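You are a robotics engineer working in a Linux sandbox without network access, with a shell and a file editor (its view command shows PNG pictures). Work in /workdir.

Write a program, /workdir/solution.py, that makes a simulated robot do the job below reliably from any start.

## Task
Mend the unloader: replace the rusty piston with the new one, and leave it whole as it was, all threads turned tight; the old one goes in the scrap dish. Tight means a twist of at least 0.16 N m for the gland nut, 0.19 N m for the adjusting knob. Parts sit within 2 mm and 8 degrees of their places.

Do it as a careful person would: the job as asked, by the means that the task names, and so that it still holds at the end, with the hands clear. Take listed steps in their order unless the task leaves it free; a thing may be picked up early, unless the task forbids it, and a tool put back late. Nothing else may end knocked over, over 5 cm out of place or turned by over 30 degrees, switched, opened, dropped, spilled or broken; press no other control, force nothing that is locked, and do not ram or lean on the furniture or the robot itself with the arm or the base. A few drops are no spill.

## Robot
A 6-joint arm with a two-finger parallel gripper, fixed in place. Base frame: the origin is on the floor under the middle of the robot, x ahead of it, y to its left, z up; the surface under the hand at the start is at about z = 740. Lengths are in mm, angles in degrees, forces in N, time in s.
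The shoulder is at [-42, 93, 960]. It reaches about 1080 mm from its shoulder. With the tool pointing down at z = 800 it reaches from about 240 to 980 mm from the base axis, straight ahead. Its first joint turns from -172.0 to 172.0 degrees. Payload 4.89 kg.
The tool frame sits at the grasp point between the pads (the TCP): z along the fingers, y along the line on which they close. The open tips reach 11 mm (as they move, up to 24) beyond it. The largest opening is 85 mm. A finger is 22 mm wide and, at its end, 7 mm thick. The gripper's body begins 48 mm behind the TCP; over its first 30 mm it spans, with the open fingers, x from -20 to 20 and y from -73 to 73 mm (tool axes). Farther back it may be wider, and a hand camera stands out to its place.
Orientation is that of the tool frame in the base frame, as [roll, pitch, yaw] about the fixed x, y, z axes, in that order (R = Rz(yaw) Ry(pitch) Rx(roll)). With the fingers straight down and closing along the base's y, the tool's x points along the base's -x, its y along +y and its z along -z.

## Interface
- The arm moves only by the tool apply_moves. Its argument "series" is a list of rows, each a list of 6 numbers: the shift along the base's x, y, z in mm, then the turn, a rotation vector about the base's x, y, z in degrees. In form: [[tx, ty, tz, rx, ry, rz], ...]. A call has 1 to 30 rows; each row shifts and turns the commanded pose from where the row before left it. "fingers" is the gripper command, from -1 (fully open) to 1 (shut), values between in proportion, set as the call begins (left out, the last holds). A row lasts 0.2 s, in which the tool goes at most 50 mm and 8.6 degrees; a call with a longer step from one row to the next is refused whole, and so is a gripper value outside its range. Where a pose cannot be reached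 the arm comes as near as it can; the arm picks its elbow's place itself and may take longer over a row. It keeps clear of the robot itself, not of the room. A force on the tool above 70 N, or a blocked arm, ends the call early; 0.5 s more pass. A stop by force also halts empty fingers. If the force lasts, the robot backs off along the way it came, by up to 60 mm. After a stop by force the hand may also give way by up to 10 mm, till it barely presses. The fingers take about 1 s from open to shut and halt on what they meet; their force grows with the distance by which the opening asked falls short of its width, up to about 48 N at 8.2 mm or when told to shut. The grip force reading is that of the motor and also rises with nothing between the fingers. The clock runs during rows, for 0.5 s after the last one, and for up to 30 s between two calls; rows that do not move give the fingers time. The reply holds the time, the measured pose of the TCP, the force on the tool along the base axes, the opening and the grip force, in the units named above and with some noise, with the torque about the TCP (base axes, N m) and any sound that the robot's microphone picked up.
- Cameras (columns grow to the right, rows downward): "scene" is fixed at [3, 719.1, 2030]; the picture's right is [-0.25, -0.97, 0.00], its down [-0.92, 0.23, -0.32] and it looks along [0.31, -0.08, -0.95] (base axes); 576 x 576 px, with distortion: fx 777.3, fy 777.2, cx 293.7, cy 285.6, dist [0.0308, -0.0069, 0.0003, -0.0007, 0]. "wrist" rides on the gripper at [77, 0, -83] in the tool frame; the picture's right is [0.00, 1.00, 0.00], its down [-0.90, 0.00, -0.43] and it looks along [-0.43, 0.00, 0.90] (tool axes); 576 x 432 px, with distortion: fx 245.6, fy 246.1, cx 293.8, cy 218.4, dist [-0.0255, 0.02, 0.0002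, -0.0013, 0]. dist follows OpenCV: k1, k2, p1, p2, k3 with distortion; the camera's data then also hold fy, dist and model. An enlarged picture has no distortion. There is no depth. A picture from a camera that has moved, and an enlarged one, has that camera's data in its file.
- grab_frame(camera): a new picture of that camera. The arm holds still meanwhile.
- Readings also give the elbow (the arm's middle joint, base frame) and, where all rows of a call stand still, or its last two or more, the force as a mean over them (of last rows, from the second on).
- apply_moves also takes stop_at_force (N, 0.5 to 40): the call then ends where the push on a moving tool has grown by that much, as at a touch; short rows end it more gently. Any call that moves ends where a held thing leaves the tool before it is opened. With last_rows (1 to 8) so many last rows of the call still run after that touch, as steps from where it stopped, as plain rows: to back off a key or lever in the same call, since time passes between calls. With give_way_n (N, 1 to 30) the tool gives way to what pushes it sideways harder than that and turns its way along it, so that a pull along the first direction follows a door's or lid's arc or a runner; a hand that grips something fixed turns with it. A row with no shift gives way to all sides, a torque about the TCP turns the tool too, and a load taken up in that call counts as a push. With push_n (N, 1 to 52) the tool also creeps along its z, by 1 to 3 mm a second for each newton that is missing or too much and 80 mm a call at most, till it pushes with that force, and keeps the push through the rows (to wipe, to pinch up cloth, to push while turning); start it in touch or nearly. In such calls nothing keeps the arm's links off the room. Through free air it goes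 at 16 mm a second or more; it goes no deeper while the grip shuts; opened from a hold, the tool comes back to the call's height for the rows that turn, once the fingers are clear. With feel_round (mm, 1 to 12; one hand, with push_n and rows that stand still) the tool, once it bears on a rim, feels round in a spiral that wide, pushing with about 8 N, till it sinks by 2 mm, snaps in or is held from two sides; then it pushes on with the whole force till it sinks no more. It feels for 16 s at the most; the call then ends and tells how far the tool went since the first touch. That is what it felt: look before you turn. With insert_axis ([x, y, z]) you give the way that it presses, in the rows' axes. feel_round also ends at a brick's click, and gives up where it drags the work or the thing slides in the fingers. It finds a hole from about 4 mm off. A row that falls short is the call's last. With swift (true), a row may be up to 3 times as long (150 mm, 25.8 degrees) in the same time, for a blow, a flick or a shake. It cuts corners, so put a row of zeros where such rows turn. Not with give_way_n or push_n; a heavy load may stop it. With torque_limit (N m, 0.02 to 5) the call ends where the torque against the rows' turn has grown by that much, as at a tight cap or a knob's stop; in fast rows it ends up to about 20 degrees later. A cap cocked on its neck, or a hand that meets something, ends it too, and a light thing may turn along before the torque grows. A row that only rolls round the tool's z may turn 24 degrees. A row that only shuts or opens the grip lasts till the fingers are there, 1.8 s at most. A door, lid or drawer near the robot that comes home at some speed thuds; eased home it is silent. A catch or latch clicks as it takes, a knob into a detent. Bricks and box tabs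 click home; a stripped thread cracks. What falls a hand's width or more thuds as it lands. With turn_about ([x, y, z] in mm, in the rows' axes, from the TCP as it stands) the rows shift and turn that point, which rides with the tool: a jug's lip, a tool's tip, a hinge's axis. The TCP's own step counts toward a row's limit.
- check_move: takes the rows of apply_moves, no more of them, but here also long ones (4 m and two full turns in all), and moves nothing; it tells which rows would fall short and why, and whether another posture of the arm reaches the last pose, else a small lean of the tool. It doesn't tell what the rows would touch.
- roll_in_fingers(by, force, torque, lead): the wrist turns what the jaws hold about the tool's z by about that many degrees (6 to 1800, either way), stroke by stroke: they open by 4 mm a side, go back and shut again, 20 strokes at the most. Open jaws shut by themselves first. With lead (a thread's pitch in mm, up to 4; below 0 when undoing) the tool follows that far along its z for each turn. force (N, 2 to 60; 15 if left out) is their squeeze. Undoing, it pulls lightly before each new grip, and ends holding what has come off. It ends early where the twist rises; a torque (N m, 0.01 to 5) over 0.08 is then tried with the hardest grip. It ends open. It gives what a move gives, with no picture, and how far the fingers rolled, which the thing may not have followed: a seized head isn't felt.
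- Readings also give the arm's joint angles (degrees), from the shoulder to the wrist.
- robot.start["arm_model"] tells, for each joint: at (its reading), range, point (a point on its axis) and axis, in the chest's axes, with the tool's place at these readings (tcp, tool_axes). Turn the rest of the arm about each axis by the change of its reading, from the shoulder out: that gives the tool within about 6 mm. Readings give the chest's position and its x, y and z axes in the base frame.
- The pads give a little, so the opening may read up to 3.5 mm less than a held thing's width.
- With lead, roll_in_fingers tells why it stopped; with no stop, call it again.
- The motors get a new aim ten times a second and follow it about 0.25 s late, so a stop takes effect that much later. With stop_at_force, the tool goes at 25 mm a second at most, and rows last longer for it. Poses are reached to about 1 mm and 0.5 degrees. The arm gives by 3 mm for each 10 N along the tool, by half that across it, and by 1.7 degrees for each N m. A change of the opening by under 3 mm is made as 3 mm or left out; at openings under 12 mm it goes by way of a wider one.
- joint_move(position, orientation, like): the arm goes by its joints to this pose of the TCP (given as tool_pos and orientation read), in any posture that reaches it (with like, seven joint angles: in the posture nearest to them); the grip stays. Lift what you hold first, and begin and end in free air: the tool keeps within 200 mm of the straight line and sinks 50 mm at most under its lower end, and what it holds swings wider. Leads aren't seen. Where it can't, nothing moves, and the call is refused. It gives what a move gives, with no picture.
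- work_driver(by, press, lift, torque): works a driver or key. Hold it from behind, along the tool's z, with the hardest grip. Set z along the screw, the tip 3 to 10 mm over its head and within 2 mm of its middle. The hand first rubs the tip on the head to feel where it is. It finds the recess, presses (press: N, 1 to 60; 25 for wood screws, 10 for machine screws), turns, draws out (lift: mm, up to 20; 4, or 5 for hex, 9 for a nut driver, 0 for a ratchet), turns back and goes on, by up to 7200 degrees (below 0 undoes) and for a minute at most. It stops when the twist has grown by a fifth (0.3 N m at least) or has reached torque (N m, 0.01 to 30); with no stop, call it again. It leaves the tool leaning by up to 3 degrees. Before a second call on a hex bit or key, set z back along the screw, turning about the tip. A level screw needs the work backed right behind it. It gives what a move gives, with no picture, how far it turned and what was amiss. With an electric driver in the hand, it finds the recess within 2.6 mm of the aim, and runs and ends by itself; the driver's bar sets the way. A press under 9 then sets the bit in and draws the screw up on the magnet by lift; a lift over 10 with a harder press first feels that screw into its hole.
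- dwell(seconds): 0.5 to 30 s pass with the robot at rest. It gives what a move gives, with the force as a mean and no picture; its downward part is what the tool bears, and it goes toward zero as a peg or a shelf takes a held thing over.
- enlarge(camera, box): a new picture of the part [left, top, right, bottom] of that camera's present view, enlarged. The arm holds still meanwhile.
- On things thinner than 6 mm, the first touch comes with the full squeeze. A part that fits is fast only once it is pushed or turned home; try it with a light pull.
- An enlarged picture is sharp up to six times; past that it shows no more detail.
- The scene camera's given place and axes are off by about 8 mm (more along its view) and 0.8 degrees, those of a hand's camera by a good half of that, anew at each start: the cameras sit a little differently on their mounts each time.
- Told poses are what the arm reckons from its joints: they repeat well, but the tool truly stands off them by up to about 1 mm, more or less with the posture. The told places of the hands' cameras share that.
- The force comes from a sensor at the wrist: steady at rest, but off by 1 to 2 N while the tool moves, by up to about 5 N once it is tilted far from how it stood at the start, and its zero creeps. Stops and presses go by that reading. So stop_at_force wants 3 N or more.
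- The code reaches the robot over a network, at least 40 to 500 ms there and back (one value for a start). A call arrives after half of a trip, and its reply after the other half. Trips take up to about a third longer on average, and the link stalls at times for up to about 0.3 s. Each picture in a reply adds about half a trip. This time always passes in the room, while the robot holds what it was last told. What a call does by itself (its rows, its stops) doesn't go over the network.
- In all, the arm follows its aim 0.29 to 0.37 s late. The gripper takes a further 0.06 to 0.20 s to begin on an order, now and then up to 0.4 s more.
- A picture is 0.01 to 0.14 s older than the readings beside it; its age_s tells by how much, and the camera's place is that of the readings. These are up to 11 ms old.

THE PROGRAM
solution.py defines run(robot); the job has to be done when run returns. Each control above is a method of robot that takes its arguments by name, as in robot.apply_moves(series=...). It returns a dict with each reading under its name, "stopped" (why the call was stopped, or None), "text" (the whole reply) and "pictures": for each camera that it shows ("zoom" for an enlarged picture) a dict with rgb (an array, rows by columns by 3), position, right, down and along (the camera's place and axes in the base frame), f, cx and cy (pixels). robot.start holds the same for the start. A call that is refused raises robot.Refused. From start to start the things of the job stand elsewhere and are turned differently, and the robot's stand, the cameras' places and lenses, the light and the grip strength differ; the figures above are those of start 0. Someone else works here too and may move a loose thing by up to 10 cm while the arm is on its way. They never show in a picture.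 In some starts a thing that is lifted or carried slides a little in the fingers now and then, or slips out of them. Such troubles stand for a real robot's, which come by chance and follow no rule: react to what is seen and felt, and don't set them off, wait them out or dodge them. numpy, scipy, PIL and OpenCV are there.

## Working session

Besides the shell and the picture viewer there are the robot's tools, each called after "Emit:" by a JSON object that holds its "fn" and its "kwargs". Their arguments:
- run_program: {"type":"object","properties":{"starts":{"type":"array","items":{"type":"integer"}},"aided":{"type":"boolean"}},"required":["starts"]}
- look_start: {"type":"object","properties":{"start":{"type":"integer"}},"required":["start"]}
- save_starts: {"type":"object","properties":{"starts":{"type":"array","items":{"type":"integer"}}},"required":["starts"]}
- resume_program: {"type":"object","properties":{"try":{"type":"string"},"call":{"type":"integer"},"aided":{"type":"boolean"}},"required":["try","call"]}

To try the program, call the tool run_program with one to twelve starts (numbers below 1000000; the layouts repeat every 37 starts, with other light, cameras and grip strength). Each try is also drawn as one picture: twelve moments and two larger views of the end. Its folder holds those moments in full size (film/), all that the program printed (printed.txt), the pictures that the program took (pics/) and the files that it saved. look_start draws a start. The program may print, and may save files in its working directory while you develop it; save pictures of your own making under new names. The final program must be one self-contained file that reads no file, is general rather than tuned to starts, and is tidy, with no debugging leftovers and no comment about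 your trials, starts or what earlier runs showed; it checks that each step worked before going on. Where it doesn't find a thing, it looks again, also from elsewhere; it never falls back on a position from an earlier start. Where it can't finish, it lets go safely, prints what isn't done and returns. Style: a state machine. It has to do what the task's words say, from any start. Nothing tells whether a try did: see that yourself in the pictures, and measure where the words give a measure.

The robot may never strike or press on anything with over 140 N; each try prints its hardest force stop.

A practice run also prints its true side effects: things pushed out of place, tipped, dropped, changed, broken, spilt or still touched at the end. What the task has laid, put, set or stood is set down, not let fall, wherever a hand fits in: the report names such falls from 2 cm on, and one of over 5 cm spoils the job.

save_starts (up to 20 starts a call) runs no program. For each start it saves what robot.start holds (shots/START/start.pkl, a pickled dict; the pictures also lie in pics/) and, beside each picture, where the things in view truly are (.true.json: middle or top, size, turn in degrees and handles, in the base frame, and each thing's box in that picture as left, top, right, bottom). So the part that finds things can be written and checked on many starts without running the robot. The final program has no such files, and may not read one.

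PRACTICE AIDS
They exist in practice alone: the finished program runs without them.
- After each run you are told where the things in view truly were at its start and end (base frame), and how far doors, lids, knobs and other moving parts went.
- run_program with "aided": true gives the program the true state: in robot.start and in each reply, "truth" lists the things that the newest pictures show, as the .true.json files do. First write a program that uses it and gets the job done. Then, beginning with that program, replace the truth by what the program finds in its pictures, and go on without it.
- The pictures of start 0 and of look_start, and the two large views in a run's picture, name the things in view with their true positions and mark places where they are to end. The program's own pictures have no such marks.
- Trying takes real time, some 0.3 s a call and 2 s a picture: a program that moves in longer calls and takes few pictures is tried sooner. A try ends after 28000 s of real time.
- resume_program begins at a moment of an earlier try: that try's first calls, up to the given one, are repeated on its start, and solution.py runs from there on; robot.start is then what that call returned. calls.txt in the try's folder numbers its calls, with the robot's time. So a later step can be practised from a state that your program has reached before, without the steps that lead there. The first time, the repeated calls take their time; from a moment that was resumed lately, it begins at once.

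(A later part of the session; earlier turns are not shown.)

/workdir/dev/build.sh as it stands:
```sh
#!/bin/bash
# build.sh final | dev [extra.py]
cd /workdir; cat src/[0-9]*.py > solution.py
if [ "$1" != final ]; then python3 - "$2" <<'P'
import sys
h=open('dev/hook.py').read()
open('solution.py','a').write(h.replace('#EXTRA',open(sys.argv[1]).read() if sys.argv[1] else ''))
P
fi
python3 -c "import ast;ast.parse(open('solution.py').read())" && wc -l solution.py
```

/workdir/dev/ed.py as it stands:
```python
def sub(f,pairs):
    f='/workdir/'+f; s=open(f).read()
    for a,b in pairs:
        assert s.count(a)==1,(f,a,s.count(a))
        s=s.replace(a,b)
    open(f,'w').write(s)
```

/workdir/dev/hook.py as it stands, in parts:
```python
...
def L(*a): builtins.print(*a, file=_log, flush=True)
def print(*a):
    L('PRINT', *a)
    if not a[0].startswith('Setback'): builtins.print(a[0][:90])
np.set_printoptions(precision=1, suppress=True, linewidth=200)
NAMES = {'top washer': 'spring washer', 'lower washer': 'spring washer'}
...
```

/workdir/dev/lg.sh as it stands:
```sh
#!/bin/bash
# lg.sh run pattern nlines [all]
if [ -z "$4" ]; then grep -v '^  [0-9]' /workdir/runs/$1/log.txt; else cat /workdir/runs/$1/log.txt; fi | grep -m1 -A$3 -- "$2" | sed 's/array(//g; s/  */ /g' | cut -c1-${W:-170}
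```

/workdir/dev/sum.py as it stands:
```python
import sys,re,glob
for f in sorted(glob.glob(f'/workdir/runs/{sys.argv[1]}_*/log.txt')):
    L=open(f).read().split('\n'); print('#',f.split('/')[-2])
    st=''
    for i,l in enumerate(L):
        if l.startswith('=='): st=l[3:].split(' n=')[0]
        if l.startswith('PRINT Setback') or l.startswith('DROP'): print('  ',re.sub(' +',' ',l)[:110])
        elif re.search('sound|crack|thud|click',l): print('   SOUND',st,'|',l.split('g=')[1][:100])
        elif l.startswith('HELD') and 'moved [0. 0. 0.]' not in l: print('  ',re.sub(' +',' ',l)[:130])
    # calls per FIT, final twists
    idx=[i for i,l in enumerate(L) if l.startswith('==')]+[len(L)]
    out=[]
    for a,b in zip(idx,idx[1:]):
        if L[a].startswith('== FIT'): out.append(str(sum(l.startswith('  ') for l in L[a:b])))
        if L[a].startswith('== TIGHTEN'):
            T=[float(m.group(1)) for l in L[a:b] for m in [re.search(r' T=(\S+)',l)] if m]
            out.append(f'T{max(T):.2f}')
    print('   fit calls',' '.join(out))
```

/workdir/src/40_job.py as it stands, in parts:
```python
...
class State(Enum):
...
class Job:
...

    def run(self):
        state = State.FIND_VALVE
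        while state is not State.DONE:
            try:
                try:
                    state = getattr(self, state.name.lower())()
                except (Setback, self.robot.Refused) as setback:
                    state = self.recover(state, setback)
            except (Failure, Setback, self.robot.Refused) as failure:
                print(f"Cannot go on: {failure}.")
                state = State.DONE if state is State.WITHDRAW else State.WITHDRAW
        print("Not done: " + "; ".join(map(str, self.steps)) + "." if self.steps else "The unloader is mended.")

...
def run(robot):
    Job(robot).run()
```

Emit:
{"fn": "run_program", "kwargs": {"starts": [84,40,53], "aided": true}}

```text
start 84: the program ran to its end; ended at 1244 s after 603 calls; force stops 0; side effects: none; picture: runs/033_start84/film.png
truly, at the start (base frame, mm): new piston middle [595.0, -545.0, 790.0], turned 180.0 degrees; adjusting knob middle [730.0, -505.0, 853.0], turned 180.0 degrees; scrap top [637.0, -356.0, 744.0], turned -166.0 degrees; swivel castor middle [386.0, -439.0, 790.0], turned -180.0 degrees; green nozzle middle [389.0, -391.0, 757.0], turned -180.0 degrees; yellow nozzle middle [343.0, -391.0, 757.0], turned -180.0 degrees; height spacer middle [343.0, -439.0, 764.0], turned -180.0 degrees; quick coupler middle [297.0, -439.0, 775.0], turned -180.0 degrees; jet strainer middle [297.0, -391.0, 756.0], turned 180.0 degrees; scrap dish middle [637.0, -356.0, 752.0], turned -166.0 degrees; quick coupler middle [251.0, -439.0, 775.0], turned 180.0 degrees; jet strainer middle [251.0, -391.0, 756.0], turned 180.0 degrees
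truly, at the end (base frame, mm): adjusting knob middle [730.0, -505.0, 853.0], turned -46.0 degrees; rusty piston middle [635.0, -356.0, 750.0], turned -72.0 degrees; scrap top [637.0, -356.0, 744.0], turned -166.0 degrees; scrap dish middle [637.0, -356.0, 752.0], turned -166.0 degrees; swivel castor middle [386.0, -439.0, 790.0], turned -180.0 degrees; green nozzle middle [389.0, -391.0, 757.0], turned -180.0 degrees; yellow nozzle middle [343.0, -391.0, 757.0], turned -180.0 degrees; height spacer middle [343.0, -439.0, 764.0], turned -180.0 degrees; quick coupler middle [297.0, -439.0, 775.0], turned -180.0 degrees; jet strainer middle [297.0, -391.0, 756.0], turned 180.0 degrees; quick coupler middle [251.0, -439.0, 775.0], turned 180.0 degrees
truly, parts that move: service kit box right front ear turns from 90 (shut) to 0 (open) degrees: -0 at the start, -0 to -0 on the way, -0 at the end; service kit box right side turns from 90 (shut) to 0 (open) degrees: 0 at the start, 0 to 0 on the way, 0 at the end
The unloader is mended.

start 40: the program ran to its end; ended at 1344 s after 599 calls; force stops 0; side effects: none; picture: runs/033_start40/film.png
truly, at the start (base frame, mm): new piston middle [545.0, -545.0, 790.0], turned 180.0 degrees; adjusting knob middle [680.0, -505.0, 853.0], turned 180.0 degrees; scrap top [480.0, -403.0, 744.0], turned 175.0 degrees; swivel castor middle [336.0, -439.0, 790.0], turned -180.0 degrees; quick coupler middle [247.0, -439.0, 775.0], turned -180.0 degrees; quick coupler middle [201.0, -439.0, 775.0], turned 180.0 degrees; jet strainer middle [247.0, -391.0, 756.0], turned 180.0 degrees; yellow nozzle middle [293.0, -391.0, 757.0], turned -180.0 degrees; jet strainer middle [201.0, -391.0, 756.0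], turned 180.0 degrees; height spacer middle [293.0, -439.0, 764.0], turned -180.0 degrees; green nozzle middle [339.0, -391.0, 757.0], turned -180.0 degrees; spray bar middle [145.0, -572.0, 777.0], turned -180.0 degrees; scrap dish middle [480.0, -403.0, 752.0], turned 175.0 degrees
truly, at the end (base frame, mm): adjusting knob middle [680.0, -505.0, 853.0], turned -48.0 degrees; rusty piston middle [477.0, -403.0, 750.0], turned -93.0 degrees; scrap top [480.0, -403.0, 744.0], turned 175.0 degrees; swivel castor middle [336.0, -439.0, 790.0], turned -180.0 degrees; scrap dish middle [480.0, -403.0, 752.0], turned 175.0 degrees; green nozzle middle [339.0, -391.0, 757.0], turned -180.0 degrees; height spacer middle [293.0, -439.0, 764.0], turned -180.0 degrees; yellow nozzle middle [293.0, -391.0, 757.0], turned -180.0 degrees; quick coupler middle [247.0, -439.0, 775.0], turned -180.0 degrees; jet strainer middle [247.0, -391.0, 756.0], turned 180.0 degrees; quick coupler middle [201.0, -439.0, 775.0], turned 180.0 degrees; valve leaflet middle [604.0, -708.0, 873.0], turned 169.0 degrees; jet strainer middle [201.0, -391.0, 756.0], turned 180.0 degrees
truly, parts that move: service kit box right front ear turns from 90 (shut) to 0 (open) degrees: -0 at the start, -0 to -0 on the way, -0 at the end; service kit box right side turns from 90 (shut) to 0 (open) degrees: 0 at the start, 0 to 0 on the way, 0 at the end; service kit box right back ear turns from 90 (shut) to 0 (open) degrees: 0 at the start, 0 to 0 on the way, 0 at the end; service kit box right lid wing turns from 90 (shut) to 0 (open) degrees: 0 at the start, 0 to 0 on the way, 0 at the end; service kit box front wall turns from 90 (shut) to 0 (open) degrees: -0 at the start, -0 to -0 on the way,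 -0 at the end; service kit box wall top turns from 90 (shut) to 0 (open) degrees: -0 at the start, -0 to -0 on the way, -0 at the end; service kit box inner wall turns from 90 (shut) to 0 (open) degrees: 0 at the start, 0 to 0 on the way, 0 at the end
The unloader is mended.

start 53: the program ran to its end; ended at 1328 s after 597 calls; force stops 0; side effects: none; picture: runs/033_start53/film.png
truly, at the start (base frame, mm): new piston middle [495.0, 595.0, 790.0], turned -90.0 degrees; adjusting knob middle [455.0, 730.0, 853.0], turned -90.0 degrees; scrap top [312.0, 702.0, 744.0], turned 84.0 degrees; broom leaflet middle [704.0, 195.0, 873.0], turned -90.0 degrees; spray bar middle [522.0, 195.0, 777.0], turned -90.0 degrees; quick coupler middle [389.0, 251.0, 775.0], turned -90.0 degrees; quick coupler middle [389.0, 297.0, 775.0], turned -90.0 degrees; swivel castor middle [389.0, 386.0, 790.0], turned -90.0 degrees; height spacer middle [389.0, 343.0, 764.0], turned -90.0 degrees; jet strainer middle [341.0, 251.0, 756.0], turned -90.0 degrees; jet strainer middle [341.0, 297.0, 756.0], turned -90.0 degrees; yellow nozzle middle [341.0, 343.0, 757.0], turned -90.0 degrees; green nozzle middle [341.0, 389.0, 757.0], turned -90.0 degrees
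truly, at the end (base frame, mm): adjusting knob middle [455.0, 730.0, 853.0], turned 166.0 degrees; rusty piston middle [314.0, 703.0, 750.0], turned -3.0 degrees; scrap top [312.0, 702.0, 744.0], turned 84.0 degrees; swivel castor middle [389.0, 385.0, 790.0], turned -90.0 degrees; scrap dish middle [312.0, 702.0, 752.0], turned 84.0 degrees; green nozzle middle [341.0, 389.0, 757.0], turned -90.0 degrees; yellow nozzle middle [341.0, 343.0, 757.0], turned -90.0 degrees; height spacer middle [389.0, 343.0, 764.0], turned -90.0 degrees
The unloader is mended.
```

```bash
cd /workdir; python3 dev/sum.py 033; for s in 84 40 53; do W=150 bash dev/lg.sh 033_start$s "== PICK fit the gland nut" 48 | grep -v '^REST\|^== LIFT'; echo; done
```

```text
# 033_start40
   HELD 299 gland nut moved [0. 0. 5.4] mid=[ 563.6 -309. 789.2] lean=90 err=[-0.4 -1. 4.2] tilt=90
   HELD 320 gland nut moved [0. 0. 2.7] mid=[ 827.7 -380.8 790.9] lean=180 err=[-0.3 -0.8 1.9] tilt=175
   HELD 341 gland nut moved [0. 0. 3.7] mid=[ 827.2 -368.9 787.6] lean=90 err=[-0.8 -0.9 3.6] tilt=91
   HELD 363 gland nut moved [ 5. 9.9 -9.5] mid=[ 831.5 -373.4 773.6] lean=14 err=[ 2.5 4.6 -9.4] tilt=1
   fit calls 12 7 T0.30 11 11 11 7 T0.32
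# 033_start53
   HELD 234 rusty piston moved [ 0. 0. -3.7] mid=[312.8 700.5 809.9] lean=77 err=[-0.2 0.5 -3.1] tilt=74
   HELD 289 gland nut moved [0. 0. 3.7] mid=[433.7 481.3 789.1] lean=90 err=[0.7 0.3 2.1] tilt=90
   HELD 352 gland nut moved [-5.7 4.3 -0.9] mid=[430.3 498.7 783.5] lean=3 err=[-2.7 2.7 -1.5] tilt=0
   HELD 461 valve spring moved [ 0. 0. -4.] mid=[495.6 482.1 922.5] lean=0 err=[ 0.6 1.1 -0.5] tilt=1
   HELD 514 adjusting knob moved [ 0. 0. -16.3] mid=[387.2 557.5 938.1] lean=0 err=[0.2 0.5 0.1] tilt=0
   fit calls 12 7 T0.31 11 11 11 8 T0.34
# 033_start84
   HELD 299 gland nut moved [ -8.9 6.9 -15.7] mid=[ 460.9 -312.9 767.1] lean=107 err=[ -9.1 7.1 -15.9] tilt=89
   HELD 362 gland nut moved [ 4.8 -3.7 -0. ] mid=[ 487.1 -323. 785.2] lean=4 err=[ 2.1 -2. 0.2] tilt=0
   fit calls 12 7 T0.25 11 11 11 7 T0.30
== PICK fit the gland nut n=284 t=555.4
PLAN [ 471.6 -316.3 767.5] yaw-home=15 tilt=-35.0 (27, 47.0, 12, np.float64(799.0927855559502))
SEE 289 gland nut True 0.30 mid=[ 481.7 -320.3 749.6] lean=0 err=[-0.3 0.7 0.6] tilt=0
HELD 295 gland nut moved [0. 0. 0.] mid=[ 481.3 -320. 921.4] lean=0 err=[-1.7 1. -0.6] tilt=1
== PARK fit the gland nut n=295 t=580.3
PLAN [ 483.3 -331. 766.3] yaw-home=0 tilt=55.0 ([ 469.9, -320.5, 740.1]),)
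HELD 299 gland nut moved [ -8.9 6.9 -15.7] mid=[ 460.9 -312.9 767.1] lean=107 err=[ -9.1 7.1 -15.9] tilt=89
SEE 305 gland nut True 0.36 mid=[ 474.9 -332.6 755.5] lean=90 err=[-0.1 0.4 1.5] tilt=90
== PICK fit the gland nut n=305 t=605.7
PLAN [ 470.8 -329.4 767.3] yaw-home=0 tilt=-35.0 (27, 47.0, np.float64(12.0), np.float64(811.0179199645194))
SEE 310 gland nut True 0.29 mid=[ 478.1 -335.1 755.5] lean=90 err=[ 3.1 -2.1 1.5] tilt=90
HELD 316 gland nut moved [0. 0. 0.] mid=[ 474.3 -331.9 922.1] lean=90 err=[-0.7 0.1 2.1] tilt=90
== PARK fit the gland nut n=316 t=634.7
PLAN [ 479.2 -327.8 762.6] yaw-home=0 tilt=55.0 ([ 469.9, -320.5, 740.1]),)
HELD 320 gland nut moved [0. 0. 0.] mid=[ 470.6 -319.6 789.4] lean=180 err=[ 1.6 -1.6 0.4] tilt=180
SEE 326 gland nut True 0.31 mid=[ 469.3 -319.7 749.6] lean=180 err=[-0.7 1.3 0.6] tilt=180
== PICK fit the gland nut n=326 t=656.5
PLAN [ 481.3 -329.1 764.4] yaw-home=0 tilt=55.0 (27, 47.0, 12, np.float64(796.5570343352932))
SEE 331 gland nut True 0.31 mid=[ 469.5 -320. 749.6] lean=180 err=[-0.5 1. 0.6] tilt=180
HELD 337 gland nut moved [0. 0. 0.] mid=[ 469.8 -319.3 920.9] lean=180 err=[-0.2 0.7 -0.1] tilt=180
== PARK fit the gland nut n=337 t=681.0
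PLAN [ 470.5 -311.8 770.9] yaw-home=0 tilt=-35.0 ([ 481.9, -320.5, 740.1]),)
HELD 341 gland nut moved [0. 0. 0.] mid=[ 482.5 -320.1 787.9] lean=90 err=[-0.5 0.9 -1.1] tilt=90
SEE 347 gland nut True 0.31 mid=[ 485.3 -323.6 755.5] lean=90 err=[ 3.3 -1.6 1.5] tilt=90
== PICK fit the gland nut n=347 t=703.1
PLAN [ 492.1 -328.8 764.3] yaw-home=-0 tilt=55.0 (27, 47.0, np.float64(12.0), np.float64(808.4571272905929))
SEE 352 gland nut True 0.36 mid=[ 482.5 -321. 755.5] lean=90 err=[0.5 1. 1.5] tilt=90
HELD 358 gland nut moved [0. 0. 0.] mid=[ 482. -321. 926.8] lean=90 err=[0. 0. 1.8] tilt=90
== PARK fit the gland nut n=358 t=732.0
PLAN [ 475.1 -315.3 765.7] yaw-home=0 tilt=-35.0 ([ 481.9, -320.5, 740.1]),)
HELD 362 gland nut moved [ 4.8 -3.7 -0. ] mid=[ 487.1 -323. 785.2] lean=4 err=[ 2.1 -2. 0.2] tilt=0
SEE 368 gland nut True 0.37 mid=[ 478.2 -317.5 749.6] lean=0 err=[0.2 0.5 0.6] tilt=0
== PICK fit the gland nut n=368 t=753.8
PLAN [ 478.2 -317.5 770.6] yaw-home=0 tilt=0.0 (27, 47.0, 12, np.float64(796.6875))
SEE 373 gland nut True 0.48 mid=[ 478.3 -317.3 749.6] lean=0 err=[0.3 0.7 0.6] tilt=0
HELD 382 gland nut moved [0. 0. 0.] mid=[ 477.7 -317.3 920.9] lean=0 err=[-0.3 -0.3 -0.1] tilt=0
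== FIT fit the gland nut n=382 t=783.0
PLAN [ 729.7 -504.4 852.2] yaw-home=0 tilt=-0.1 ()
HELD 385 gland nut moved [0. 0. 0.] mid=[ 729.3 -504.2 921.3] lean=0 err=[ 0.3 -0.2 -0.7] tilt=0
== TIGHTEN fit the gland nut n=391 t=799.9

== PICK fit the gland nut n=284 t=605.9
PLAN [ 807.2 -362.2 766.8] yaw-home=-15 tilt=-35.0 (27, 47.0, 12, np.float64(798.3927855559502))
SEE 289 gland nut True 0.31 mid=[ 816.1 -370. 748.9] lean=0 err=[ 0.1 -1. -0.1] tilt=0
HELD 295 gland nut moved [0. 0. 0.] mid=[ 816.5 -370.4 920.3] lean=0 err=[ 0.5 -1.4 -0.7] tilt=0
== PARK fit the gland nut n=295 t=632.7
PLAN [ 554.7 -324.2 766.4] yaw-home=-88 tilt=55.0 ([ 563.7, -309.5, 739.4]),)
HELD 299 gland nut moved [0. 0. 5.4] mid=[ 563.6 -309. 789.2] lean=90 err=[-0.4 -1. 4.2] tilt=90
SEE 305 gland nut True 0.32 mid=[ 559.6 -306.3 754.8] lean=90 err=[-0.4 -0.3 0.8] tilt=90
== PICK fit the gland nut n=305 t=657.0
PLAN [ 562.3 -301.9 766.7] yaw-home=-91 tilt=-35.0 (27, 47.0, np.float64(12.0), np.float64(810.3193153545104))
SEE 310 gland nut True 0.24 mid=[ 557.5 -309.7 754.9] lean=90 err=[-2.5 -3.7 0.9] tilt=90
HELD 316 gland nut moved [0. 0. 0.] mid=[ 559. -305.2 921.4] lean=90 err=[ 0. -0.2 1.4] tilt=86
== PARK fit the gland nut n=316 t=687.0
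PLAN [ 822.3 -392.3 761.9] yaw-home=-89 tilt=55.0 ([ 827.7, -381.5, 739.4]),)
HELD 320 gland nut moved [0. 0. 2.7] mid=[ 827.7 -380.8 790.9] lean=180 err=[-0.3 -0.8 1.9] tilt=175
SEE 326 gland nut True 0.29 mid=[ 826.2 -381.5 749. ] lean=180 err=[ 0.2 0.5 -0. ] tilt=180
== PICK fit the gland nut n=326 t=710.9
PLAN [ 818.3 -374.5 766.8] yaw-home=-15 tilt=-35.0 (27, 47.0, 12, np.float64(798.51112190199))
SEE 331 gland nut True 0.29 mid=[ 826.4 -382.5 749. ] lean=180 err=[ 0.4 -0.5 -0. ] tilt=180
HELD 337 gland nut moved [0. 0. 0.] mid=[ 826.9 -382.9 915.3] lean=180 err=[-0.1 0.1 -0.7] tilt=179
== PARK fit the gland nut n=337 t=739.8
PLAN [ 820.2 -385. 766.2] yaw-home=-89 tilt=54.7 ([ 827.7, -369.5, 739.4]),)
HELD 341 gland nut moved [0. 0. 3.7] mid=[ 827.2 -368.9 787.6] lean=90 err=[-0.8 -0.9 3.6] tilt=91
HELD 345 gland nut moved [0. 0. 0.] mid=[ 827.2 -369.8 759.3] lean=90 err=[-0.8 -1.8 3.3] tilt=90
SEE 348 gland nut True 0.24 mid=[ 834.4 -371.5 754.8] lean=90 err=[-0.6 -0.5 0.8] tilt=90
== PICK fit the gland nut n=348 t=764.3
PLAN [ 838.9 -362.2 766.7] yaw-home=-91 tilt=-35.0 (27, 47.0, np.float64(12.0), np.float64(810.3889999026372))
SEE 353 gland nut True 0.23 mid=[ 835.8 -370.4 754.8] lean=90 err=[0.8 0.6 0.8] tilt=90
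HELD 359 gland nut moved [0. 0. 0.] mid=[ 835.2 -370.5 921.6] lean=90 err=[1.2 0.5 1.6] tilt=90
== PARK fit the gland nut n=359 t=794.8
PLAN [ 822.8 -391.5 761.9] yaw-home=-89 tilt=54.9 ([ 827.7, -381.5, 739.4]),)
HELD 363 gland nut moved [ 5. 9.9 -9.5] mid=[ 831.5 -373.4 773.6] lean=14 err=[ 2.5 4.6 -9.4] tilt=1
SEE 369 gland nut True 0.39 mid=[ 823.7 -388.7 748.9] lean=0 err=[-0.3 0.3 -0.1] tilt=0
== PICK fit the gland nut n=369 t=820.3
PLAN [ 823.7 -388.7 769.9] yaw-home=0 tilt=0.0 (27, 47.0, 12, np.float64(795.9875000000001))
SEE 374 gland nut True 0.45 mid=[ 823.1 -389.3 748.9] lean=0 err=[-0.9 -0.3 -0.1] tilt=0
HELD 380 gland nut moved [0. 0. 0.] mid=[ 823.1 -389.5 920.1] lean=0 err=[ 0.1 -0.5 -0.9] tilt=0
== FIT fit the gland nut n=380 t=848.9
PLAN [ 679.9 -505.6 851.2] yaw-home=0 tilt=-0.0 ()
HELD 383 gland nut moved [0. 0. 0.] mid=[ 679.5 -505.2 921.2] lean=0 err=[-0.5 -0.2 -0.8] tilt=0

== PICK fit the gland nut n=274 t=584.4
PLAN [433.3 478.2 767.5] yaw-home=106 tilt=-35.0 (27, 47.0, 12, np.float64(799.0927855559502))
SEE 279 gland nut True 0.27 mid=[422.7 482.9 749.6] lean=0 err=[-0.3 0.9 0.6] tilt=0
HELD 285 gland nut moved [0. 0. 0.] mid=[421.8 482.6 921.4] lean=0 err=[-0.2 0.6 0.4] tilt=0
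== PARK fit the gland nut n=285 t=611.3
PLAN [452.4 484.5 766.1] yaw-home=-44 tilt=55.0 ([435.2, 482.4, 740.1]),)
HELD 289 gland nut moved [0. 0. 3.7] mid=[433.7 481.3 789.1] lean=90 err=[0.7 0.3 2.1] tilt=90
SEE 295 gland nut True 0.29 mid=[435. 474.7 755.4] lean=90 err=[0. 0.7 1.4] tilt=90
== PICK fit the gland nut n=295 t=636.8
PLAN [429.8 474. 767.3] yaw-home=-45 tilt=-35.0 (27, 47.0, np.float64(12.0), np.float64(810.9234856607738))
SEE 300 gland nut True 0.27 mid=[438.9 474.5 755.4] lean=90 err=[3.9 0.5 1.4] tilt=90
HELD 306 gland nut moved [0. 0. 0.] mid=[434.2 473. 921.2] lean=90 err=[-0.8 -0. 2.2] tilt=90
== PARK fit the gland nut n=306 t=667.5
PLAN [259.8 469.3 762.6] yaw-home=0 tilt=55.0 ([255.2, 458.4, 740.1]),)
HELD 310 gland nut moved [0. 0. 0.] mid=[254. 458. 788.2] lean=180 err=[-0. 1. 0.2] tilt=176
SEE 316 gland nut True 0.31 mid=[254.8 457.5 749.6] lean=180 err=[-0.2 0.5 0.6] tilt=180
== PICK fit the gland nut n=316 t=691.5
PLAN [260.7 471.5 764.4] yaw-home=0 tilt=55.0 (27, 47.0, 12, np.float64(796.5463619632824))
SEE 321 gland nut True 0.31 mid=[254.9 457.3 749.6] lean=180 err=[-0.1 0.3 0.6] tilt=180
HELD 327 gland nut moved [0. 0. 0.] mid=[255.1 457.1 921.3] lean=180 err=[0.1 0.1 0.3] tilt=180
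== PARK fit the gland nut n=327 t=717.5
PLAN [261.4 445.5 770.6] yaw-home=0 tilt=-35.0 ([267.2, 458.4, 740.1]),)
HELD 331 gland nut moved [0. 0. 0.] mid=[267.3 458.6 787.8] lean=90 err=[ 0.3 -0.4 -0.2] tilt=90
SEE 337 gland nut True 0.25 mid=[265.2 459.5 755.5] lean=90 err=[ 0.2 -0.5 1.5] tilt=90
== PICK fit the gland nut n=337 t=740.9
PLAN [270.8 471.8 764.2] yaw-home=0 tilt=55.0 (27, 47.0, np.float64(12.0), np.float64(808.388297188461))
SEE 342 gland nut True 0.35 mid=[265.7 460.2 755.5] lean=90 err=[0.7 0.2 1.5] tilt=90
HELD 348 gland nut moved [0. 0. 0.] mid=[265.1 459.7 927. ] lean=90 err=[0.1 0.7 2. ] tilt=90
== PARK fit the gland nut n=348 t=771.4
PLAN [442.3 489. 765.7] yaw-home=91 tilt=-35.0 ([435.2, 494.4, 740.1]),)
HELD 352 gland nut moved [-5.7 4.3 -0.9] mid=[430.3 498.7 783.5] lean=3 err=[-2.7 2.7 -1.5] tilt=0
SEE 358 gland nut True 0.35 mid=[438.8 491.6 749.6] lean=0 err=[-0.2 0.6 0.6] tilt=0
== PICK fit the gland nut n=358 t=795.3
PLAN [438.8 491.6 770.6] yaw-home=30 tilt=0.0 (27, 47.0, 12, np.float64(796.6875))
SEE 363 gland nut True 0.45 mid=[439.2 491. 749.6] lean=0 err=[ 0.2 -0. 0.6] tilt=0
HELD 372 gland nut moved [0. 0. 0.] mid=[439.1 491.1 920.6] lean=0 err=[0.1 0.1 0.6] tilt=0
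== FIT fit the gland nut n=372 t=827.5
PLAN [455.1 730.3 851.9] yaw-home=0 tilt=-0.1 ()
HELD 375 gland nut moved [0. 0. 0.] mid=[454.9 730.1 921. ] lean=0 err=[-0.1 0.1 -0. ] tilt=0
== TIGHTEN fit the gland nut n=381 t=844.9
```

```bash
cd /workdir && python3 - <<'E'
exec(open('dev/ed.py').read())
sub('src/40_job.py',[
('''    def run(self):
        state = State.FIND_VALVE
''','''    def run(self):
        """Steps through the states. A setback is recovered from; any other trouble ends in a safe withdrawal."""
        state = State.FIND_VALVE
'''),
('except (Failure, Setback, self.robot.Refused) as failure:','except Exception as failure:'),
])
s=open('dev/hook.py').read()
if 'FAILTRACE' not in s:
    s=s.replace("    L('PRINT', *a)\n","    L('PRINT', *a)\n    if a[0].startswith('Cannot'): L('FAILTRACE', traceback.format_exc())\n")
    open('dev/hook.py','w').write(s)
E
bash dev/build.sh dev
```

```text
1794 solution.py
```

Emit:
{"fn": "run_program", "kwargs": {"starts": [111,112,114,115,117,118,119,122,124,125,126,129], "aided": true}}

```text
start 111: the program ran to its end; ended at 1241 s after 564 calls; force stops 0; side effects: none; picture: runs/034_start111/film.png
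truly, at the start (base frame, mm): new piston middle [495.0, 595.0, 790.0], turned -90.0 degrees; adjusting knob middle [455.0, 730.0, 853.0], turned -90.0 degrees; scrap top [305.0, 698.0, 744.0], turned 103.0 degrees; swivel castor middle [389.0, 386.0, 790.0], turned -90.0 degrees; quick coupler middle [389.0, 297.0, 775.0], turned -90.0 degrees; height spacer middle [389.0, 343.0, 764.0], turned -90.0 degrees; quick coupler middle [389.0, 251.0, 775.0], turned -90.0 degrees; broom leaflet middle [704.0, 195.0, 873.0], turned -90.0 degrees; spray bar middle [522.0, 195.0, 777.0], turned -90.0 degrees; yellow nozzle middle [341.0, 343.0, 757.0], turned -90.0 degrees; green nozzle middle [341.0, 389.0, 757.0], turned -90.0 degrees; jet strainer middle [341.0, 297.0, 756.0], turned -90.0 degrees; jet strainer middle [341.0, 251.0, 756.0], turned -90.0 degrees
truly, at the end (base frame, mm): adjusting knob middle [455.0, 730.0, 853.0], turned 171.0 degrees; rusty piston middle [306.0, 696.0, 750.0], turned 20.0 degrees; scrap top [305.0, 698.0, 744.0], turned 103.0 degrees; scrap dish middle [305.0, 698.0, 752.0], turned 103.0 degrees; swivel castor middle [389.0, 386.0, 790.0], turned -90.0 degrees; green nozzle middle [341.0, 389.0, 757.0], turned -90.0 degrees; yellow nozzle middle [341.0, 343.0, 757.0], turned -90.0 degrees; height spacer middle [389.0, 343.0, 764.0], turned -90.0 degrees
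The unloader is mended.

start 112: the program ran to its end; ended at 1039 s after 517 calls; force stops 0; side effects: none; picture: runs/034_start112/film.png
truly, at the start (base frame, mm): new piston middle [495.0, 545.0, 790.0], turned -90.0 degrees; adjusting knob middle [455.0, 680.0, 853.0], turned -90.0 degrees; scrap top [412.0, 498.0, 744.0], turned 101.0 degrees; swivel castor middle [389.0, 336.0, 790.0], turned -90.0 degrees; scrap dish middle [412.0, 498.0, 752.0], turned 101.0 degrees; height spacer middle [389.0, 293.0, 764.0], turned -90.0 degrees; green nozzle middle [341.0, 339.0, 757.0], turned -90.0 degrees; quick coupler middle [389.0, 247.0, 775.0], turned -90.0 degrees; yellow nozzle middle [341.0, 293.0, 757.0], turned -90.0 degrees; quick coupler middle [389.0, 201.0, 775.0], turned -90.0 degrees; jet strainer middle [341.0, 247.0, 756.0], turned -90.0 degrees; valve leaflet middle [673.0, 600.0, 873.0], turned -82.0 degrees; jet strainer middle [341.0, 201.0, 756.0], turned -90.0 degrees; spray bar middle [522.0, 145.0, 777.0], turned -90.0 degrees; broom leaflet middle [704.0, 145.0, 873.0], turned -90.0 degrees
truly, at the end (base frame, mm): adjusting knob middle [455.0, 680.0, 853.0], turned 163.0 degrees; rusty piston middle [413.0, 497.0, 750.0], turned 16.0 degrees; scrap top [412.0, 498.0, 744.0], turned 101.0 degrees; swivel castor middle [389.0, 336.0, 790.0], turned -90.0 degrees; scrap dish middle [412.0, 498.0, 752.0], turned 101.0 degrees; green nozzle middle [341.0, 339.0, 757.0], turned -90.0 degrees; height spacer middle [389.0, 293.0, 764.0], turned -90.0 degrees; yellow nozzle middle [341.0, 293.0, 757.0], turned -90.0 degrees; valve leaflet middle [673.0, 600.0, 873.0], turned -82.0 degrees; quick coupler middle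 [389.0, 247.0, 775.0], turned -90.0 degrees; jet strainer middle [341.0, 247.0, 756.0], turned -90.0 degrees; quick coupler middle [389.0, 201.0, 775.0], turned -90.0 degrees; jet strainer middle [341.0, 201.0, 756.0], turned -90.0 degrees
truly, parts that move: service kit box right front ear turns from 90 (shut) to 0 (open) degrees: -0 at the start, -0 to -0 on the way, -0 at the end; service kit box right side turns from 90 (shut) to 0 (open) degrees: 0 at the start, 0 to 0 on the way, 0 at the end; service kit box right back ear turns from 90 (shut) to 0 (open) degrees: 0 at the start, 0 to 0 on the way, 0 at the end
The unloader is mended.

start 114: the program ran to its end; ended at 1121 s after 511 calls; force stops 0; side effects: none; picture: runs/034_start114/film.png
truly, at the start (base frame, mm): new piston middle [545.0, -545.0, 790.0], turned 180.0 degrees; adjusting knob middle [680.0, -505.0, 853.0], turned 180.0 degrees; scrap top [480.0, -403.0, 744.0], turned 175.0 degrees
truly, at the end (base frame, mm): adjusting knob middle [680.0, -505.0, 853.0], turned 73.0 degrees; rusty piston middle [477.0, -403.0, 750.0], turned -93.0 degrees; scrap top [480.0, -403.0, 744.0], turned 175.0 degrees; swivel castor middle [336.0, -439.0, 790.0], turned -180.0 degrees; scrap dish middle [480.0, -403.0, 752.0], turned 175.0 degrees; green nozzle middle [339.0, -391.0, 757.0], turned -180.0 degrees; height spacer middle [293.0, -439.0, 764.0], turned -180.0 degrees; yellow nozzle middle [293.0, -391.0, 757.0], turned -180.0 degrees; quick coupler middle [247.0, -439.0, 775.0], turned -180.0 degrees; jet strainer middle [247.0, -391.0, 756.0], turned 180.0 degrees; quick coupler middle [201.0, -439.0, 775.0], turned 180.0 degrees; valve leaflet middle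 [604.0, -708.0, 873.0], turned 169.0 degrees; jet strainer middle [201.0, -391.0, 756.0], turned 180.0 degrees
truly, parts that move: service kit box right front ear turns from 90 (shut) to 0 (open) degrees: -0 at the start, -0 to -0 on the way, -0 at the end; service kit box right side turns from 90 (shut) to 0 (open) degrees: 0 at the start, 0 to 0 on the way, 0 at the end; service kit box right back ear turns from 90 (shut) to 0 (open) degrees: 0 at the start, 0 to 0 on the way, 0 at the end
The unloader is mended.

start 115: the program ran to its end; ended at 1084 s after 514 calls; force stops 0; side effects: none; picture: runs/034_start115/film.png
truly, at the start (base frame, mm): new piston middle [595.0, -595.0, 790.0], turned 180.0 degrees; adjusting knob middle [730.0, -555.0, 853.0], turned 180.0 degrees; scrap top [560.0, -472.0, 744.0], turned -2.0 degrees; swivel castor middle [386.0, -489.0, 790.0], turned -180.0 degrees; scrap dish middle [560.0, -472.0, 752.0], turned -2.0 degrees; green nozzle middle [389.0, -441.0, 757.0], turned -180.0 degrees; yellow nozzle middle [343.0, -441.0, 757.0], turned -180.0 degrees; height spacer middle [343.0, -489.0, 764.0], turned -180.0 degrees; quick coupler middle [297.0, -489.0, 775.0], turned -180.0 degrees
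truly, at the end (base frame, mm): adjusting knob middle [730.0, -555.0, 853.0], turned -44.0 degrees; rusty piston middle [557.0, -470.0, 750.0], turned -89.0 degrees; scrap top [560.0, -472.0, 744.0], turned -2.0 degrees; swivel castor middle [386.0, -489.0, 790.0], turned -180.0 degrees; green nozzle middle [389.0, -441.0, 757.0], turned -180.0 degrees; scrap dish middle [560.0, -472.0, 752.0], turned -2.0 degrees; yellow nozzle middle [343.0, -441.0, 757.0], turned -180.0 degrees; height spacer middle [343.0, -489.0, 764.0], turned -180.0 degrees; quick coupler middle [297.0, -489.0, 775.0], turned -180.0 degrees; jet strainer middle [297.0, -441.0, 756.0], turned 180.0 degrees; quick coupler middle [251.0, -489.0, 775.0], turned 180.0 degrees; jet strainer middle [251.0, -441.0, 756.0], turned 180.0 degrees
truly, parts that move: service kit box right front ear turns from 90 (shut) to 0 (open) degrees: -0 at the start, -0 to -0 on the way, -0 at the end; service kit box right side turns from 90 (shut) to 0 (open) degrees: 0 at the start, 0 to 0 on the way, 0 at the end
The unloader is mended.

start 117: the program ran to its end; ended at 1107 s after 510 calls; force stops 0; side effects: none; picture: runs/034_start117/film.png
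truly, at the start (base frame, mm): new piston middle [495.0, -545.0, 790.0], turned 180.0 degrees; adjusting knob middle [630.0, -505.0, 853.0], turned 180.0 degrees; scrap top [495.0, -397.0, 744.0], turned -180.0 degrees; swivel castor middle [286.0, -439.0, 790.0], turned -180.0 degrees; quick coupler middle [197.0, -439.0, 775.0], turned -180.0 degrees; height spacer middle [243.0, -439.0, 764.0], turned -180.0 degrees; green nozzle middle [289.0, -391.0, 757.0], turned -180.0 degrees; yellow nozzle middle [243.0, -391.0, 757.0], turned -180.0 degrees; quick coupler middle [151.0, -439.0, 775.0], turned 180.0 degrees; jet strainer middle [197.0, -391.0, 756.0], turned 180.0 degrees; jet strainer middle [151.0, -391.0, 756.0], turned 180.0 degrees; spray bar middle [95.0, -572.0, 777.0], turned -180.0 degrees; scrap dish middle [495.0, -397.0, 752.0], turned -180.0 degrees
truly, at the end (base frame, mm): adjusting knob middle [630.0, -505.0, 853.0], turned 68.0 degrees; rusty piston middle [493.0, -397.0, 750.0], turned -84.0 degrees; scrap top [495.0, -397.0, 744.0], turned -180.0 degrees; scrap dish middle [495.0, -397.0, 752.0], turned -180.0 degrees; swivel castor middle [286.0, -439.0, 790.0], turned -180.0 degrees; green nozzle middle [289.0, -391.0, 757.0], turned -180.0 degrees; height spacer middle [243.0, -439.0, 764.0], turned -180.0 degrees; yellow nozzle middle [243.0, -391.0, 757.0], turned -180.0 degrees; quick coupler middle [197.0, -439.0, 775.0], turned -180.0 degrees
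truly, parts that move: service kit box right front ear turns from 90 (shut) to 0 (open) degrees: -0 at the start, -0 to -0 on the way, -0 at the end; service kit box right side turns from 90 (shut) to 0 (open) degrees: 0 at the start, 0 to 0 on the way, 0 at the end; service kit box right back ear turns from 90 (shut) to 0 (open) degrees: 0 at the start, 0 to 0 on the way, 0 at the end; service kit box wall top turns from 90 (shut) to 0 (open) degrees: -0 at the start, -0 to -0 on the way, -0 at the end; service kit box front wall turns from 90 (shut) to 0 (open) degrees: -0 at the start, -0 to -0 on the way, -0 at the end; service kit box inner wall turns from 90 (shut) to 0 (open) degrees: 0 at the start, 0 to 0 on the way, 0 at the end; service kit box right lid wing turns from 90 (shut) to 0 (open) degrees: 0 at the start, 0 to 0 on the way, 0 at the end
The unloader is mended.

start 118: the program ran to its end; ended at 1070 s after 500 calls; force stops 0; side effects: none; picture: runs/034_start118/film.png
truly, at the start (base frame, mm): new piston middle [495.0, 645.0, 790.0], turned -90.0 degrees; adjusting knob middle [455.0, 780.0, 853.0], turned -90.0 degrees; scrap top [294.0, 760.0, 744.0], turned -90.0 degrees
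truly, at the end (base frame, mm): adjusting knob middle [455.0, 780.0, 853.0], turned 173.0 degrees; rusty piston middle [293.0, 762.0, 750.0], turned -164.0 degrees; scrap top [294.0, 760.0, 744.0], turned -90.0 degrees; swivel castor middle [389.0, 436.0, 790.0], turned -90.0 degrees; green nozzle middle [341.0, 439.0, 757.0], turned -90.0 degrees; yellow nozzle middle [341.0, 393.0, 757.0], turned -90.0 degrees; scrap dish middle [294.0, 760.0, 752.0], turned -90.0 degrees; height spacer middle [389.0, 393.0, 764.0], turned -90.0 degrees; jet strainer middle [341.0, 347.0, 756.0], turned -90.0 degrees; quick coupler middle [389.0, 347.0, 775.0], turned -90.0 degrees
The unloader is mended.

start 119: the program ran to its end; ended at 1061 s after 514 calls; force stops 0; side effects: none; picture: runs/034_start119/film.png
truly, at the start (base frame, mm): new piston middle [595.0, -545.0, 790.0], turned 180.0 degrees; adjusting knob middle [730.0, -505.0, 853.0], turned 180.0 degrees; scrap top [534.0, -396.0, 744.0], turned -169.0 degrees; quick coupler middle [251.0, -439.0, 775.0], turned 180.0 degrees; spray bar middle [195.0, -572.0, 777.0], turned -180.0 degrees; quick coupler middle [297.0, -439.0, 775.0], turned -180.0 degrees; jet strainer middle [251.0, -391.0, 756.0], turned 180.0 degrees; jet strainer middle [297.0, -391.0, 756.0], turned 180.0 degrees; height spacer middle [343.0, -439.0, 764.0], turned -180.0 degrees; swivel castor middle [386.0, -439.0, 790.0], turned -180.0 degrees; yellow nozzle middle [343.0, -391.0, 757.0], turned -180.0 degrees; broom leaflet middle [195.0, -754.0, 873.0], turned 180.0 degrees; green nozzle middle [389.0, -391.0, 757.0], turned -180.0 degrees
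truly, at the end (base frame, mm): adjusting knob middle [730.0, -505.0, 853.0], turned -45.0 degrees; rusty piston middle [531.0, -397.0, 750.0], turned -75.0 degrees; scrap top [534.0, -396.0, 744.0], turned -169.0 degrees; swivel castor middle [386.0, -439.0, 790.0], turned -180.0 degrees; scrap dish middle [534.0, -396.0, 752.0], turned -169.0 degrees; green nozzle middle [389.0, -391.0, 757.0], turned -180.0 degrees; yellow nozzle middle [343.0, -391.0, 757.0], turned -180.0 degrees; height spacer middle [343.0, -439.0, 764.0], turned -180.0 degrees; quick coupler middle [297.0, -439.0, 775.0], turned -180.0 degrees; jet strainer middle [297.0, -391.0, 756.0], turned 180.0 degrees; quick coupler middle [251.0, -439.0, 775.0], turned 180.0 degrees; jet strainer middle [251.0, -391.0, 756.0], turned 180.0 degrees
The unloader is mended.

start 122: the program ran to its end; ended at 1202 s after 539 calls; force stops 0; side effects: none; picture: runs/034_start122/film.png
truly, at the start (base frame, mm): new piston middle [495.0, 645.0, 790.0], turned -90.0 degrees; adjusting knob middle [455.0, 780.0, 853.0], turned -90.0 degrees; scrap top [367.0, 586.0, 744.0], turned -104.0 degrees; swivel castor middle [389.0, 436.0, 790.0], turned -90.0 degrees; green nozzle middle [341.0, 439.0, 757.0], turned -90.0 degrees; yellow nozzle middle [341.0, 393.0, 757.0], turned -90.0 degrees; height spacer middle [389.0, 393.0, 764.0], turned -90.0 degrees; scrap dish middle [367.0, 586.0, 752.0], turned -104.0 degrees; quick coupler middle [389.0, 347.0, 775.0], turned -90.0 degrees; jet strainer middle [341.0, 347.0, 756.0], turned -90.0 degrees; quick coupler middle [389.0, 301.0, 775.0], turned -90.0 degrees; jet strainer middle [341.0, 301.0, 756.0], turned -90.0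 degrees
truly, at the end (base frame, mm): adjusting knob middle [455.0, 780.0, 853.0], turned 166.0 degrees; rusty piston middle [367.0, 582.0, 750.0], turned -8.0 degrees; scrap top [367.0, 586.0, 744.0], turned -104.0 degrees; swivel castor middle [389.0, 436.0, 790.0], turned -90.0 degrees; green nozzle middle [341.0, 439.0, 757.0], turned -90.0 degrees; scrap dish middle [367.0, 586.0, 752.0], turned -104.0 degrees; yellow nozzle middle [341.0, 393.0, 757.0], turned -90.0 degrees; height spacer middle [389.0, 393.0, 764.0], turned -90.0 degrees; quick coupler middle [389.0, 347.0, 775.0], turned -90.0 degrees; jet strainer middle [341.0, 347.0, 756.0], turned -90.0 degrees; quick coupler middle [389.0, 301.0, 775.0], turned -90.0 degrees; jet strainer middle [341.0, 301.0, 756.0], turned -90.0 degrees; spray bar middle [522.0, 245.0, 777.0], turned -90.0 degrees
truly, parts that move: service kit box right front ear turns from 90 (shut) to 0 (open) degrees: -0 at the start, -0 to -0 on the way, -0 at the end; service kit box right side turns from 90 (shut) to 0 (open) degrees: 0 at the start, 0 to 0 on the way, 0 at the end
The unloader is mended.

start 124: the program ran to its end; ended at 1111 s after 549 calls; force stops 0; side effects: none; picture: runs/034_start124/film.png
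truly, at the start (base frame, mm): new piston middle [545.0, -545.0, 790.0], turned 180.0 degrees; adjusting knob middle [680.0, -505.0, 853.0], turned 180.0 degrees; scrap top [579.0, -365.0, 744.0], turned -150.0 degrees; swivel castor middle [336.0, -439.0, 790.0], turned -180.0 degrees; green nozzle middle [339.0, -391.0, 757.0], turned -180.0 degrees; yellow nozzle middle [293.0, -391.0, 757.0], turned -180.0 degrees; height spacer middle [293.0, -439.0, 764.0], turned -180.0 degrees; quick coupler middle [247.0, -439.0, 775.0], turned -180.0 degrees; jet strainer middle [247.0, -391.0, 756.0], turned 180.0 degrees; quick coupler middle [201.0, -439.0, 775.0], turned 180.0 degrees; jet strainer middle [201.0, -391.0, 756.0], turned 180.0 degrees; scrap dish middle [579.0, -365.0, 752.0], turned -150.0 degrees; spray bar middle [145.0, -572.0, 777.0], turned -180.0 degrees
truly, at the end (base frame, mm): adjusting knob middle [680.0, -505.0, 853.0], turned 75.0 degrees; rusty piston middle [578.0, -366.0, 750.0], turned -57.0 degrees; scrap top [579.0, -365.0, 744.0], turned -150.0 degrees; scrap dish middle [579.0, -365.0, 752.0], turned -150.0 degrees; swivel castor middle [336.0, -439.0, 790.0], turned -180.0 degrees; green nozzle middle [339.0, -391.0, 757.0], turned -180.0 degrees; yellow nozzle middle [293.0, -391.0, 757.0], turned -180.0 degrees; height spacer middle [293.0, -439.0, 764.0], turned -180.0 degrees
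truly, parts that move: service kit box right front ear turns from 90 (shut) to 0 (open) degrees: -0 at the start, -0 to -0 on the way, -0 at the end; service kit box right side turns from 90 (shut) to 0 (open) degrees: 0 at the start, 0 to 0 on the way, 0 at the end; service kit box right back ear turns from 90 (shut) to 0 (open) degrees: 0 at the start, 0 to 0 on the way, 0 at the end
The unloader is mended.

start 125: the program ran to its end; ended at 1098 s after 512 calls; force stops 0; side effects: none; picture: runs/034_start125/film.png
truly, at the start (base frame, mm): new piston middle [595.0, -545.0, 790.0], turned 180.0 degrees; adjusting knob middle [730.0, -505.0, 853.0], turned 180.0 degrees; scrap top [578.0, -373.0, 744.0], turned -179.0 degrees; spray bar middle [195.0, -572.0, 777.0], turned 180.0 degrees; broom leaflet middle [195.0, -754.0, 873.0], turned 180.0 degrees; quick coupler middle [251.0, -439.0, 775.0], turned 180.0 degrees; quick coupler middle [297.0, -439.0, 775.0], turned 180.0 degrees; swivel castor middle [386.0, -439.0, 790.0], turned 180.0 degrees; jet strainer middle [251.0, -391.0, 756.0], turned 180.0 degrees; height spacer middle [343.0, -439.0, 764.0], turned 180.0 degrees; jet strainer middle [297.0, -391.0, 756.0], turned 180.0 degrees; yellow nozzle middle [343.0, -391.0, 757.0], turned 180.0 degrees; green nozzle middle [389.0, -391.0, 757.0], turned 180.0 degrees
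truly, at the end (base frame, mm): adjusting knob middle [730.0, -505.0, 853.0], turned 77.0 degrees; rusty piston middle [575.0, -375.0, 750.0], turned -84.0 degrees; scrap top [578.0, -373.0, 744.0], turned -179.0 degrees; scrap dish middle [578.0, -373.0, 752.0], turned -179.0 degrees; swivel castor middle [386.0, -439.0, 790.0], turned 180.0 degrees; green nozzle middle [389.0, -391.0, 757.0], turned 180.0 degrees; yellow nozzle middle [343.0, -391.0, 757.0], turned 180.0 degrees; height spacer middle [343.0, -439.0, 764.0], turned 180.0 degrees; quick coupler middle [297.0, -439.0, 775.0], turned 180.0 degrees; jet strainer middle [297.0, -391.0, 756.0], turned 180.0 degrees; quick coupler middle [251.0, -439.0, 775.0], turned 180.0 degrees
truly, parts that move: service kit box right front ear turns from 90 (shut) to 0 (open) degrees: -0 at the start, -0 to -0 on the way, -0 at the end; service kit box right side turns from 90 (shut) to 0 (open) degrees: 0 at the start, 0 to 0 on the way, 0 at the end; service kit box right back ear turns from 90 (shut) to 0 (open) degrees: 0 at the start, 0 to 0 on the way, 0 at the end
The unloader is mended.

start 126: the program ran to its end; ended at 1261 s after 570 calls; force stops 0; side effects: none; picture: runs/034_start126/film.png
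truly, at the start (base frame, mm): new piston middle [595.0, -595.0, 790.0], turned 180.0 degrees; adjusting knob middle [730.0, -555.0, 853.0], turned 180.0 degrees; scrap top [639.0, -388.0, 744.0], turned 149.0 degrees; quick coupler middle [251.0, -489.0, 775.0], turned 180.0 degrees; quick coupler middle [297.0, -489.0, 775.0], turned 180.0 degrees; swivel castor middle [386.0, -489.0, 790.0], turned 180.0 degrees; jet strainer middle [251.0, -441.0, 756.0], turned 180.0 degrees; jet strainer middle [297.0, -441.0, 756.0], turned 180.0 degrees; height spacer middle [343.0, -489.0, 764.0], turned 180.0 degrees; yellow nozzle middle [343.0, -441.0, 757.0], turned 180.0 degrees; green nozzle middle [389.0, -441.0, 757.0], turned 180.0 degrees; spray bar middle [195.0, -622.0, 777.0], turned 180.0 degrees; broom leaflet middle [195.0, -804.0, 873.0], turned 180.0 degrees
truly, at the end (base frame, mm): adjusting knob middle [730.0, -555.0, 853.0], turned -47.0 degrees; rusty piston middle [637.0, -387.0, 750.0], turned -117.0 degrees; scrap top [639.0, -388.0, 744.0], turned 149.0 degrees; scrap dish middle [639.0, -388.0, 752.0], turned 149.0 degrees; swivel castor middle [386.0, -489.0, 790.0], turned 180.0 degrees; green nozzle middle [389.0, -441.0, 757.0], turned 180.0 degrees; yellow nozzle middle [343.0, -441.0, 757.0], turned 180.0 degrees; height spacer middle [343.0, -489.0, 764.0], turned 180.0 degrees; jet strainer middle [297.0, -441.0, 756.0], turned 180.0 degrees; quick coupler middle [297.0, -489.0, 775.0], turned 180.0 degrees; jet strainer middle [251.0, -441.0, 756.0], turned 180.0 degrees; quick coupler middle [251.0, -489.0, 775.0], turned 180.0 degrees
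truly, parts that move: service kit box right front ear turns from 90 (shut) to 0 (open) degrees: -0 at the start, -0 to -0 on the way, -0 at the end; service kit box right side turns from 90 (shut) to 0 (open) degrees: 0 at the start, 0 to 0 on the way, 0 at the end; service kit box right back ear turns from 90 (shut) to 0 (open) degrees: 0 at the start, 0 to 0 on the way, 0 at the end
The unloader is mended.

start 129: the program ran to its end; ended at 1280 s after 565 calls; force stops 0; side effects: none; picture: runs/034_start129/film.png
truly, at the start (base frame, mm): new piston middle [495.0, 545.0, 790.0], turned -90.0 degrees; adjusting knob middle [455.0, 680.0, 853.0], turned -90.0 degrees; scrap top [319.0, 550.0, 744.0], turned -107.0 degrees; scrap dish middle [319.0, 550.0, 752.0], turned -107.0 degrees; swivel castor middle [389.0, 336.0, 790.0], turned -90.0 degrees; green nozzle middle [341.0, 339.0, 757.0], turned -90.0 degrees; yellow nozzle middle [341.0, 293.0, 757.0], turned -90.0 degrees; height spacer middle [389.0, 293.0, 764.0], turned -90.0 degrees
truly, at the end (base frame, mm): adjusting knob middle [455.0, 680.0, 853.0], turned 170.0 degrees; rusty piston middle [319.0, 550.0, 750.0], turned -14.0 degrees; scrap top [319.0, 550.0, 744.0], turned -107.0 degrees; scrap dish middle [319.0, 550.0, 752.0], turned -107.0 degrees; swivel castor middle [389.0, 336.0, 790.0], turned -90.0 degrees; green nozzle middle [341.0, 339.0, 757.0], turned -90.0 degrees; yellow nozzle middle [341.0, 293.0, 757.0], turned -90.0 degrees
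truly, parts that move: service kit box right side turns from 90 (shut) to 0 (open) degrees: 0 at the start, 0 to 0 on the way, 0 at the end; service kit box right back ear turns from 90 (shut) to 0 (open) degrees: 0 at the start, 0 to 0 on the way, 0 at the end
The unloader is mended.
```

```bash
cd /workdir; python3 dev/sum.py 034
```

```text
# 034_start111
   PRINT Setback in LIFT: it slipped out of the fingers.
   HELD 334 gland nut moved [ -4.3 -10. -7.3] mid=[239.1 414.7 777.5] lean=16 err=[-1.9 -5.3 -7.5] tilt=0
   fit calls 12 7 T0.27 11 11 11 8 T0.29
# 034_start112
   fit calls 12 7 T0.27 11 11 11 8 T0.30
# 034_start114
   fit calls 12 7 T0.26 11 11 11 7 T0.32
# 034_start115
   fit calls 12 7 T0.28 11 11 11 7 T0.29
# 034_start117
   HELD 98 adjusting knob moved [ 0. 0. -10.] mid=[ 630.3 -505.1 945.8] lean=0 err=[ 0.3 -0.1 0.8] tilt=0
   HELD 375 valve spring moved [ 0. 0. -24.] mid=[ 742.3 -392. 902.4] lean=0 err=[ -0.7 1. -23.6] tilt=0
   fit calls 12 7 T0.27 11 10 11 7 T0.31
# 034_start118
   fit calls 12 7 T0.26 11 11 11 7 T0.30
# 034_start119
   fit calls 12 7 T0.26 11 11 11 7 T0.29
# 034_start122
   HELD 384 lower washer moved [ 0. 0. -2.9] mid=[455.7 779.9 913. ] lean=0 err=[ 0.7 -0.1 1. ] tilt=0
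   fit calls 12 7 T0.27 11 11 11 7 T0.30
# 034_start124
   PRINT Setback in PICK: the valve spring is not where it was.
   HELD 415 valve spring moved [ 0. 0. -9.9] mid=[ 368. -586.2 916.7] lean=0 err=[-0. -0.2 0.7] tilt=1
   fit calls 12 7 T0.27 11 11 11 7 T0.29
# 034_start125
   fit calls 12 7 T0.28 11 11 11 8 T0.29
# 034_start126
   HELD 244 rusty piston moved [ 0. 0. -2.] mid=[ 636.5 -388.4 813. ] lean=77 err=[-0.5 -0.4 -1. ] tilt=76
   PRINT Setback in LIFT: it slipped out of the fingers.
   PRINT Setback in PICK: the gland nut is not where it was.
   fit calls 12 7 T0.26 11 11 11 8 T0.29
# 034_start129
   PRINT Setback in CALIBRATE: the knob's top was not felt.
   PRINT Setback in CALIBRATE: the knob's top was not felt.
   HELD 303 rusty piston moved [ 0. 0. -2.2] mid=[319. 548.9 809.8] lean=77 err=[-0. 0.9 -2.2] tilt=75
   fit calls 12 7 T0.27 11 11 11 7 T0.29
```

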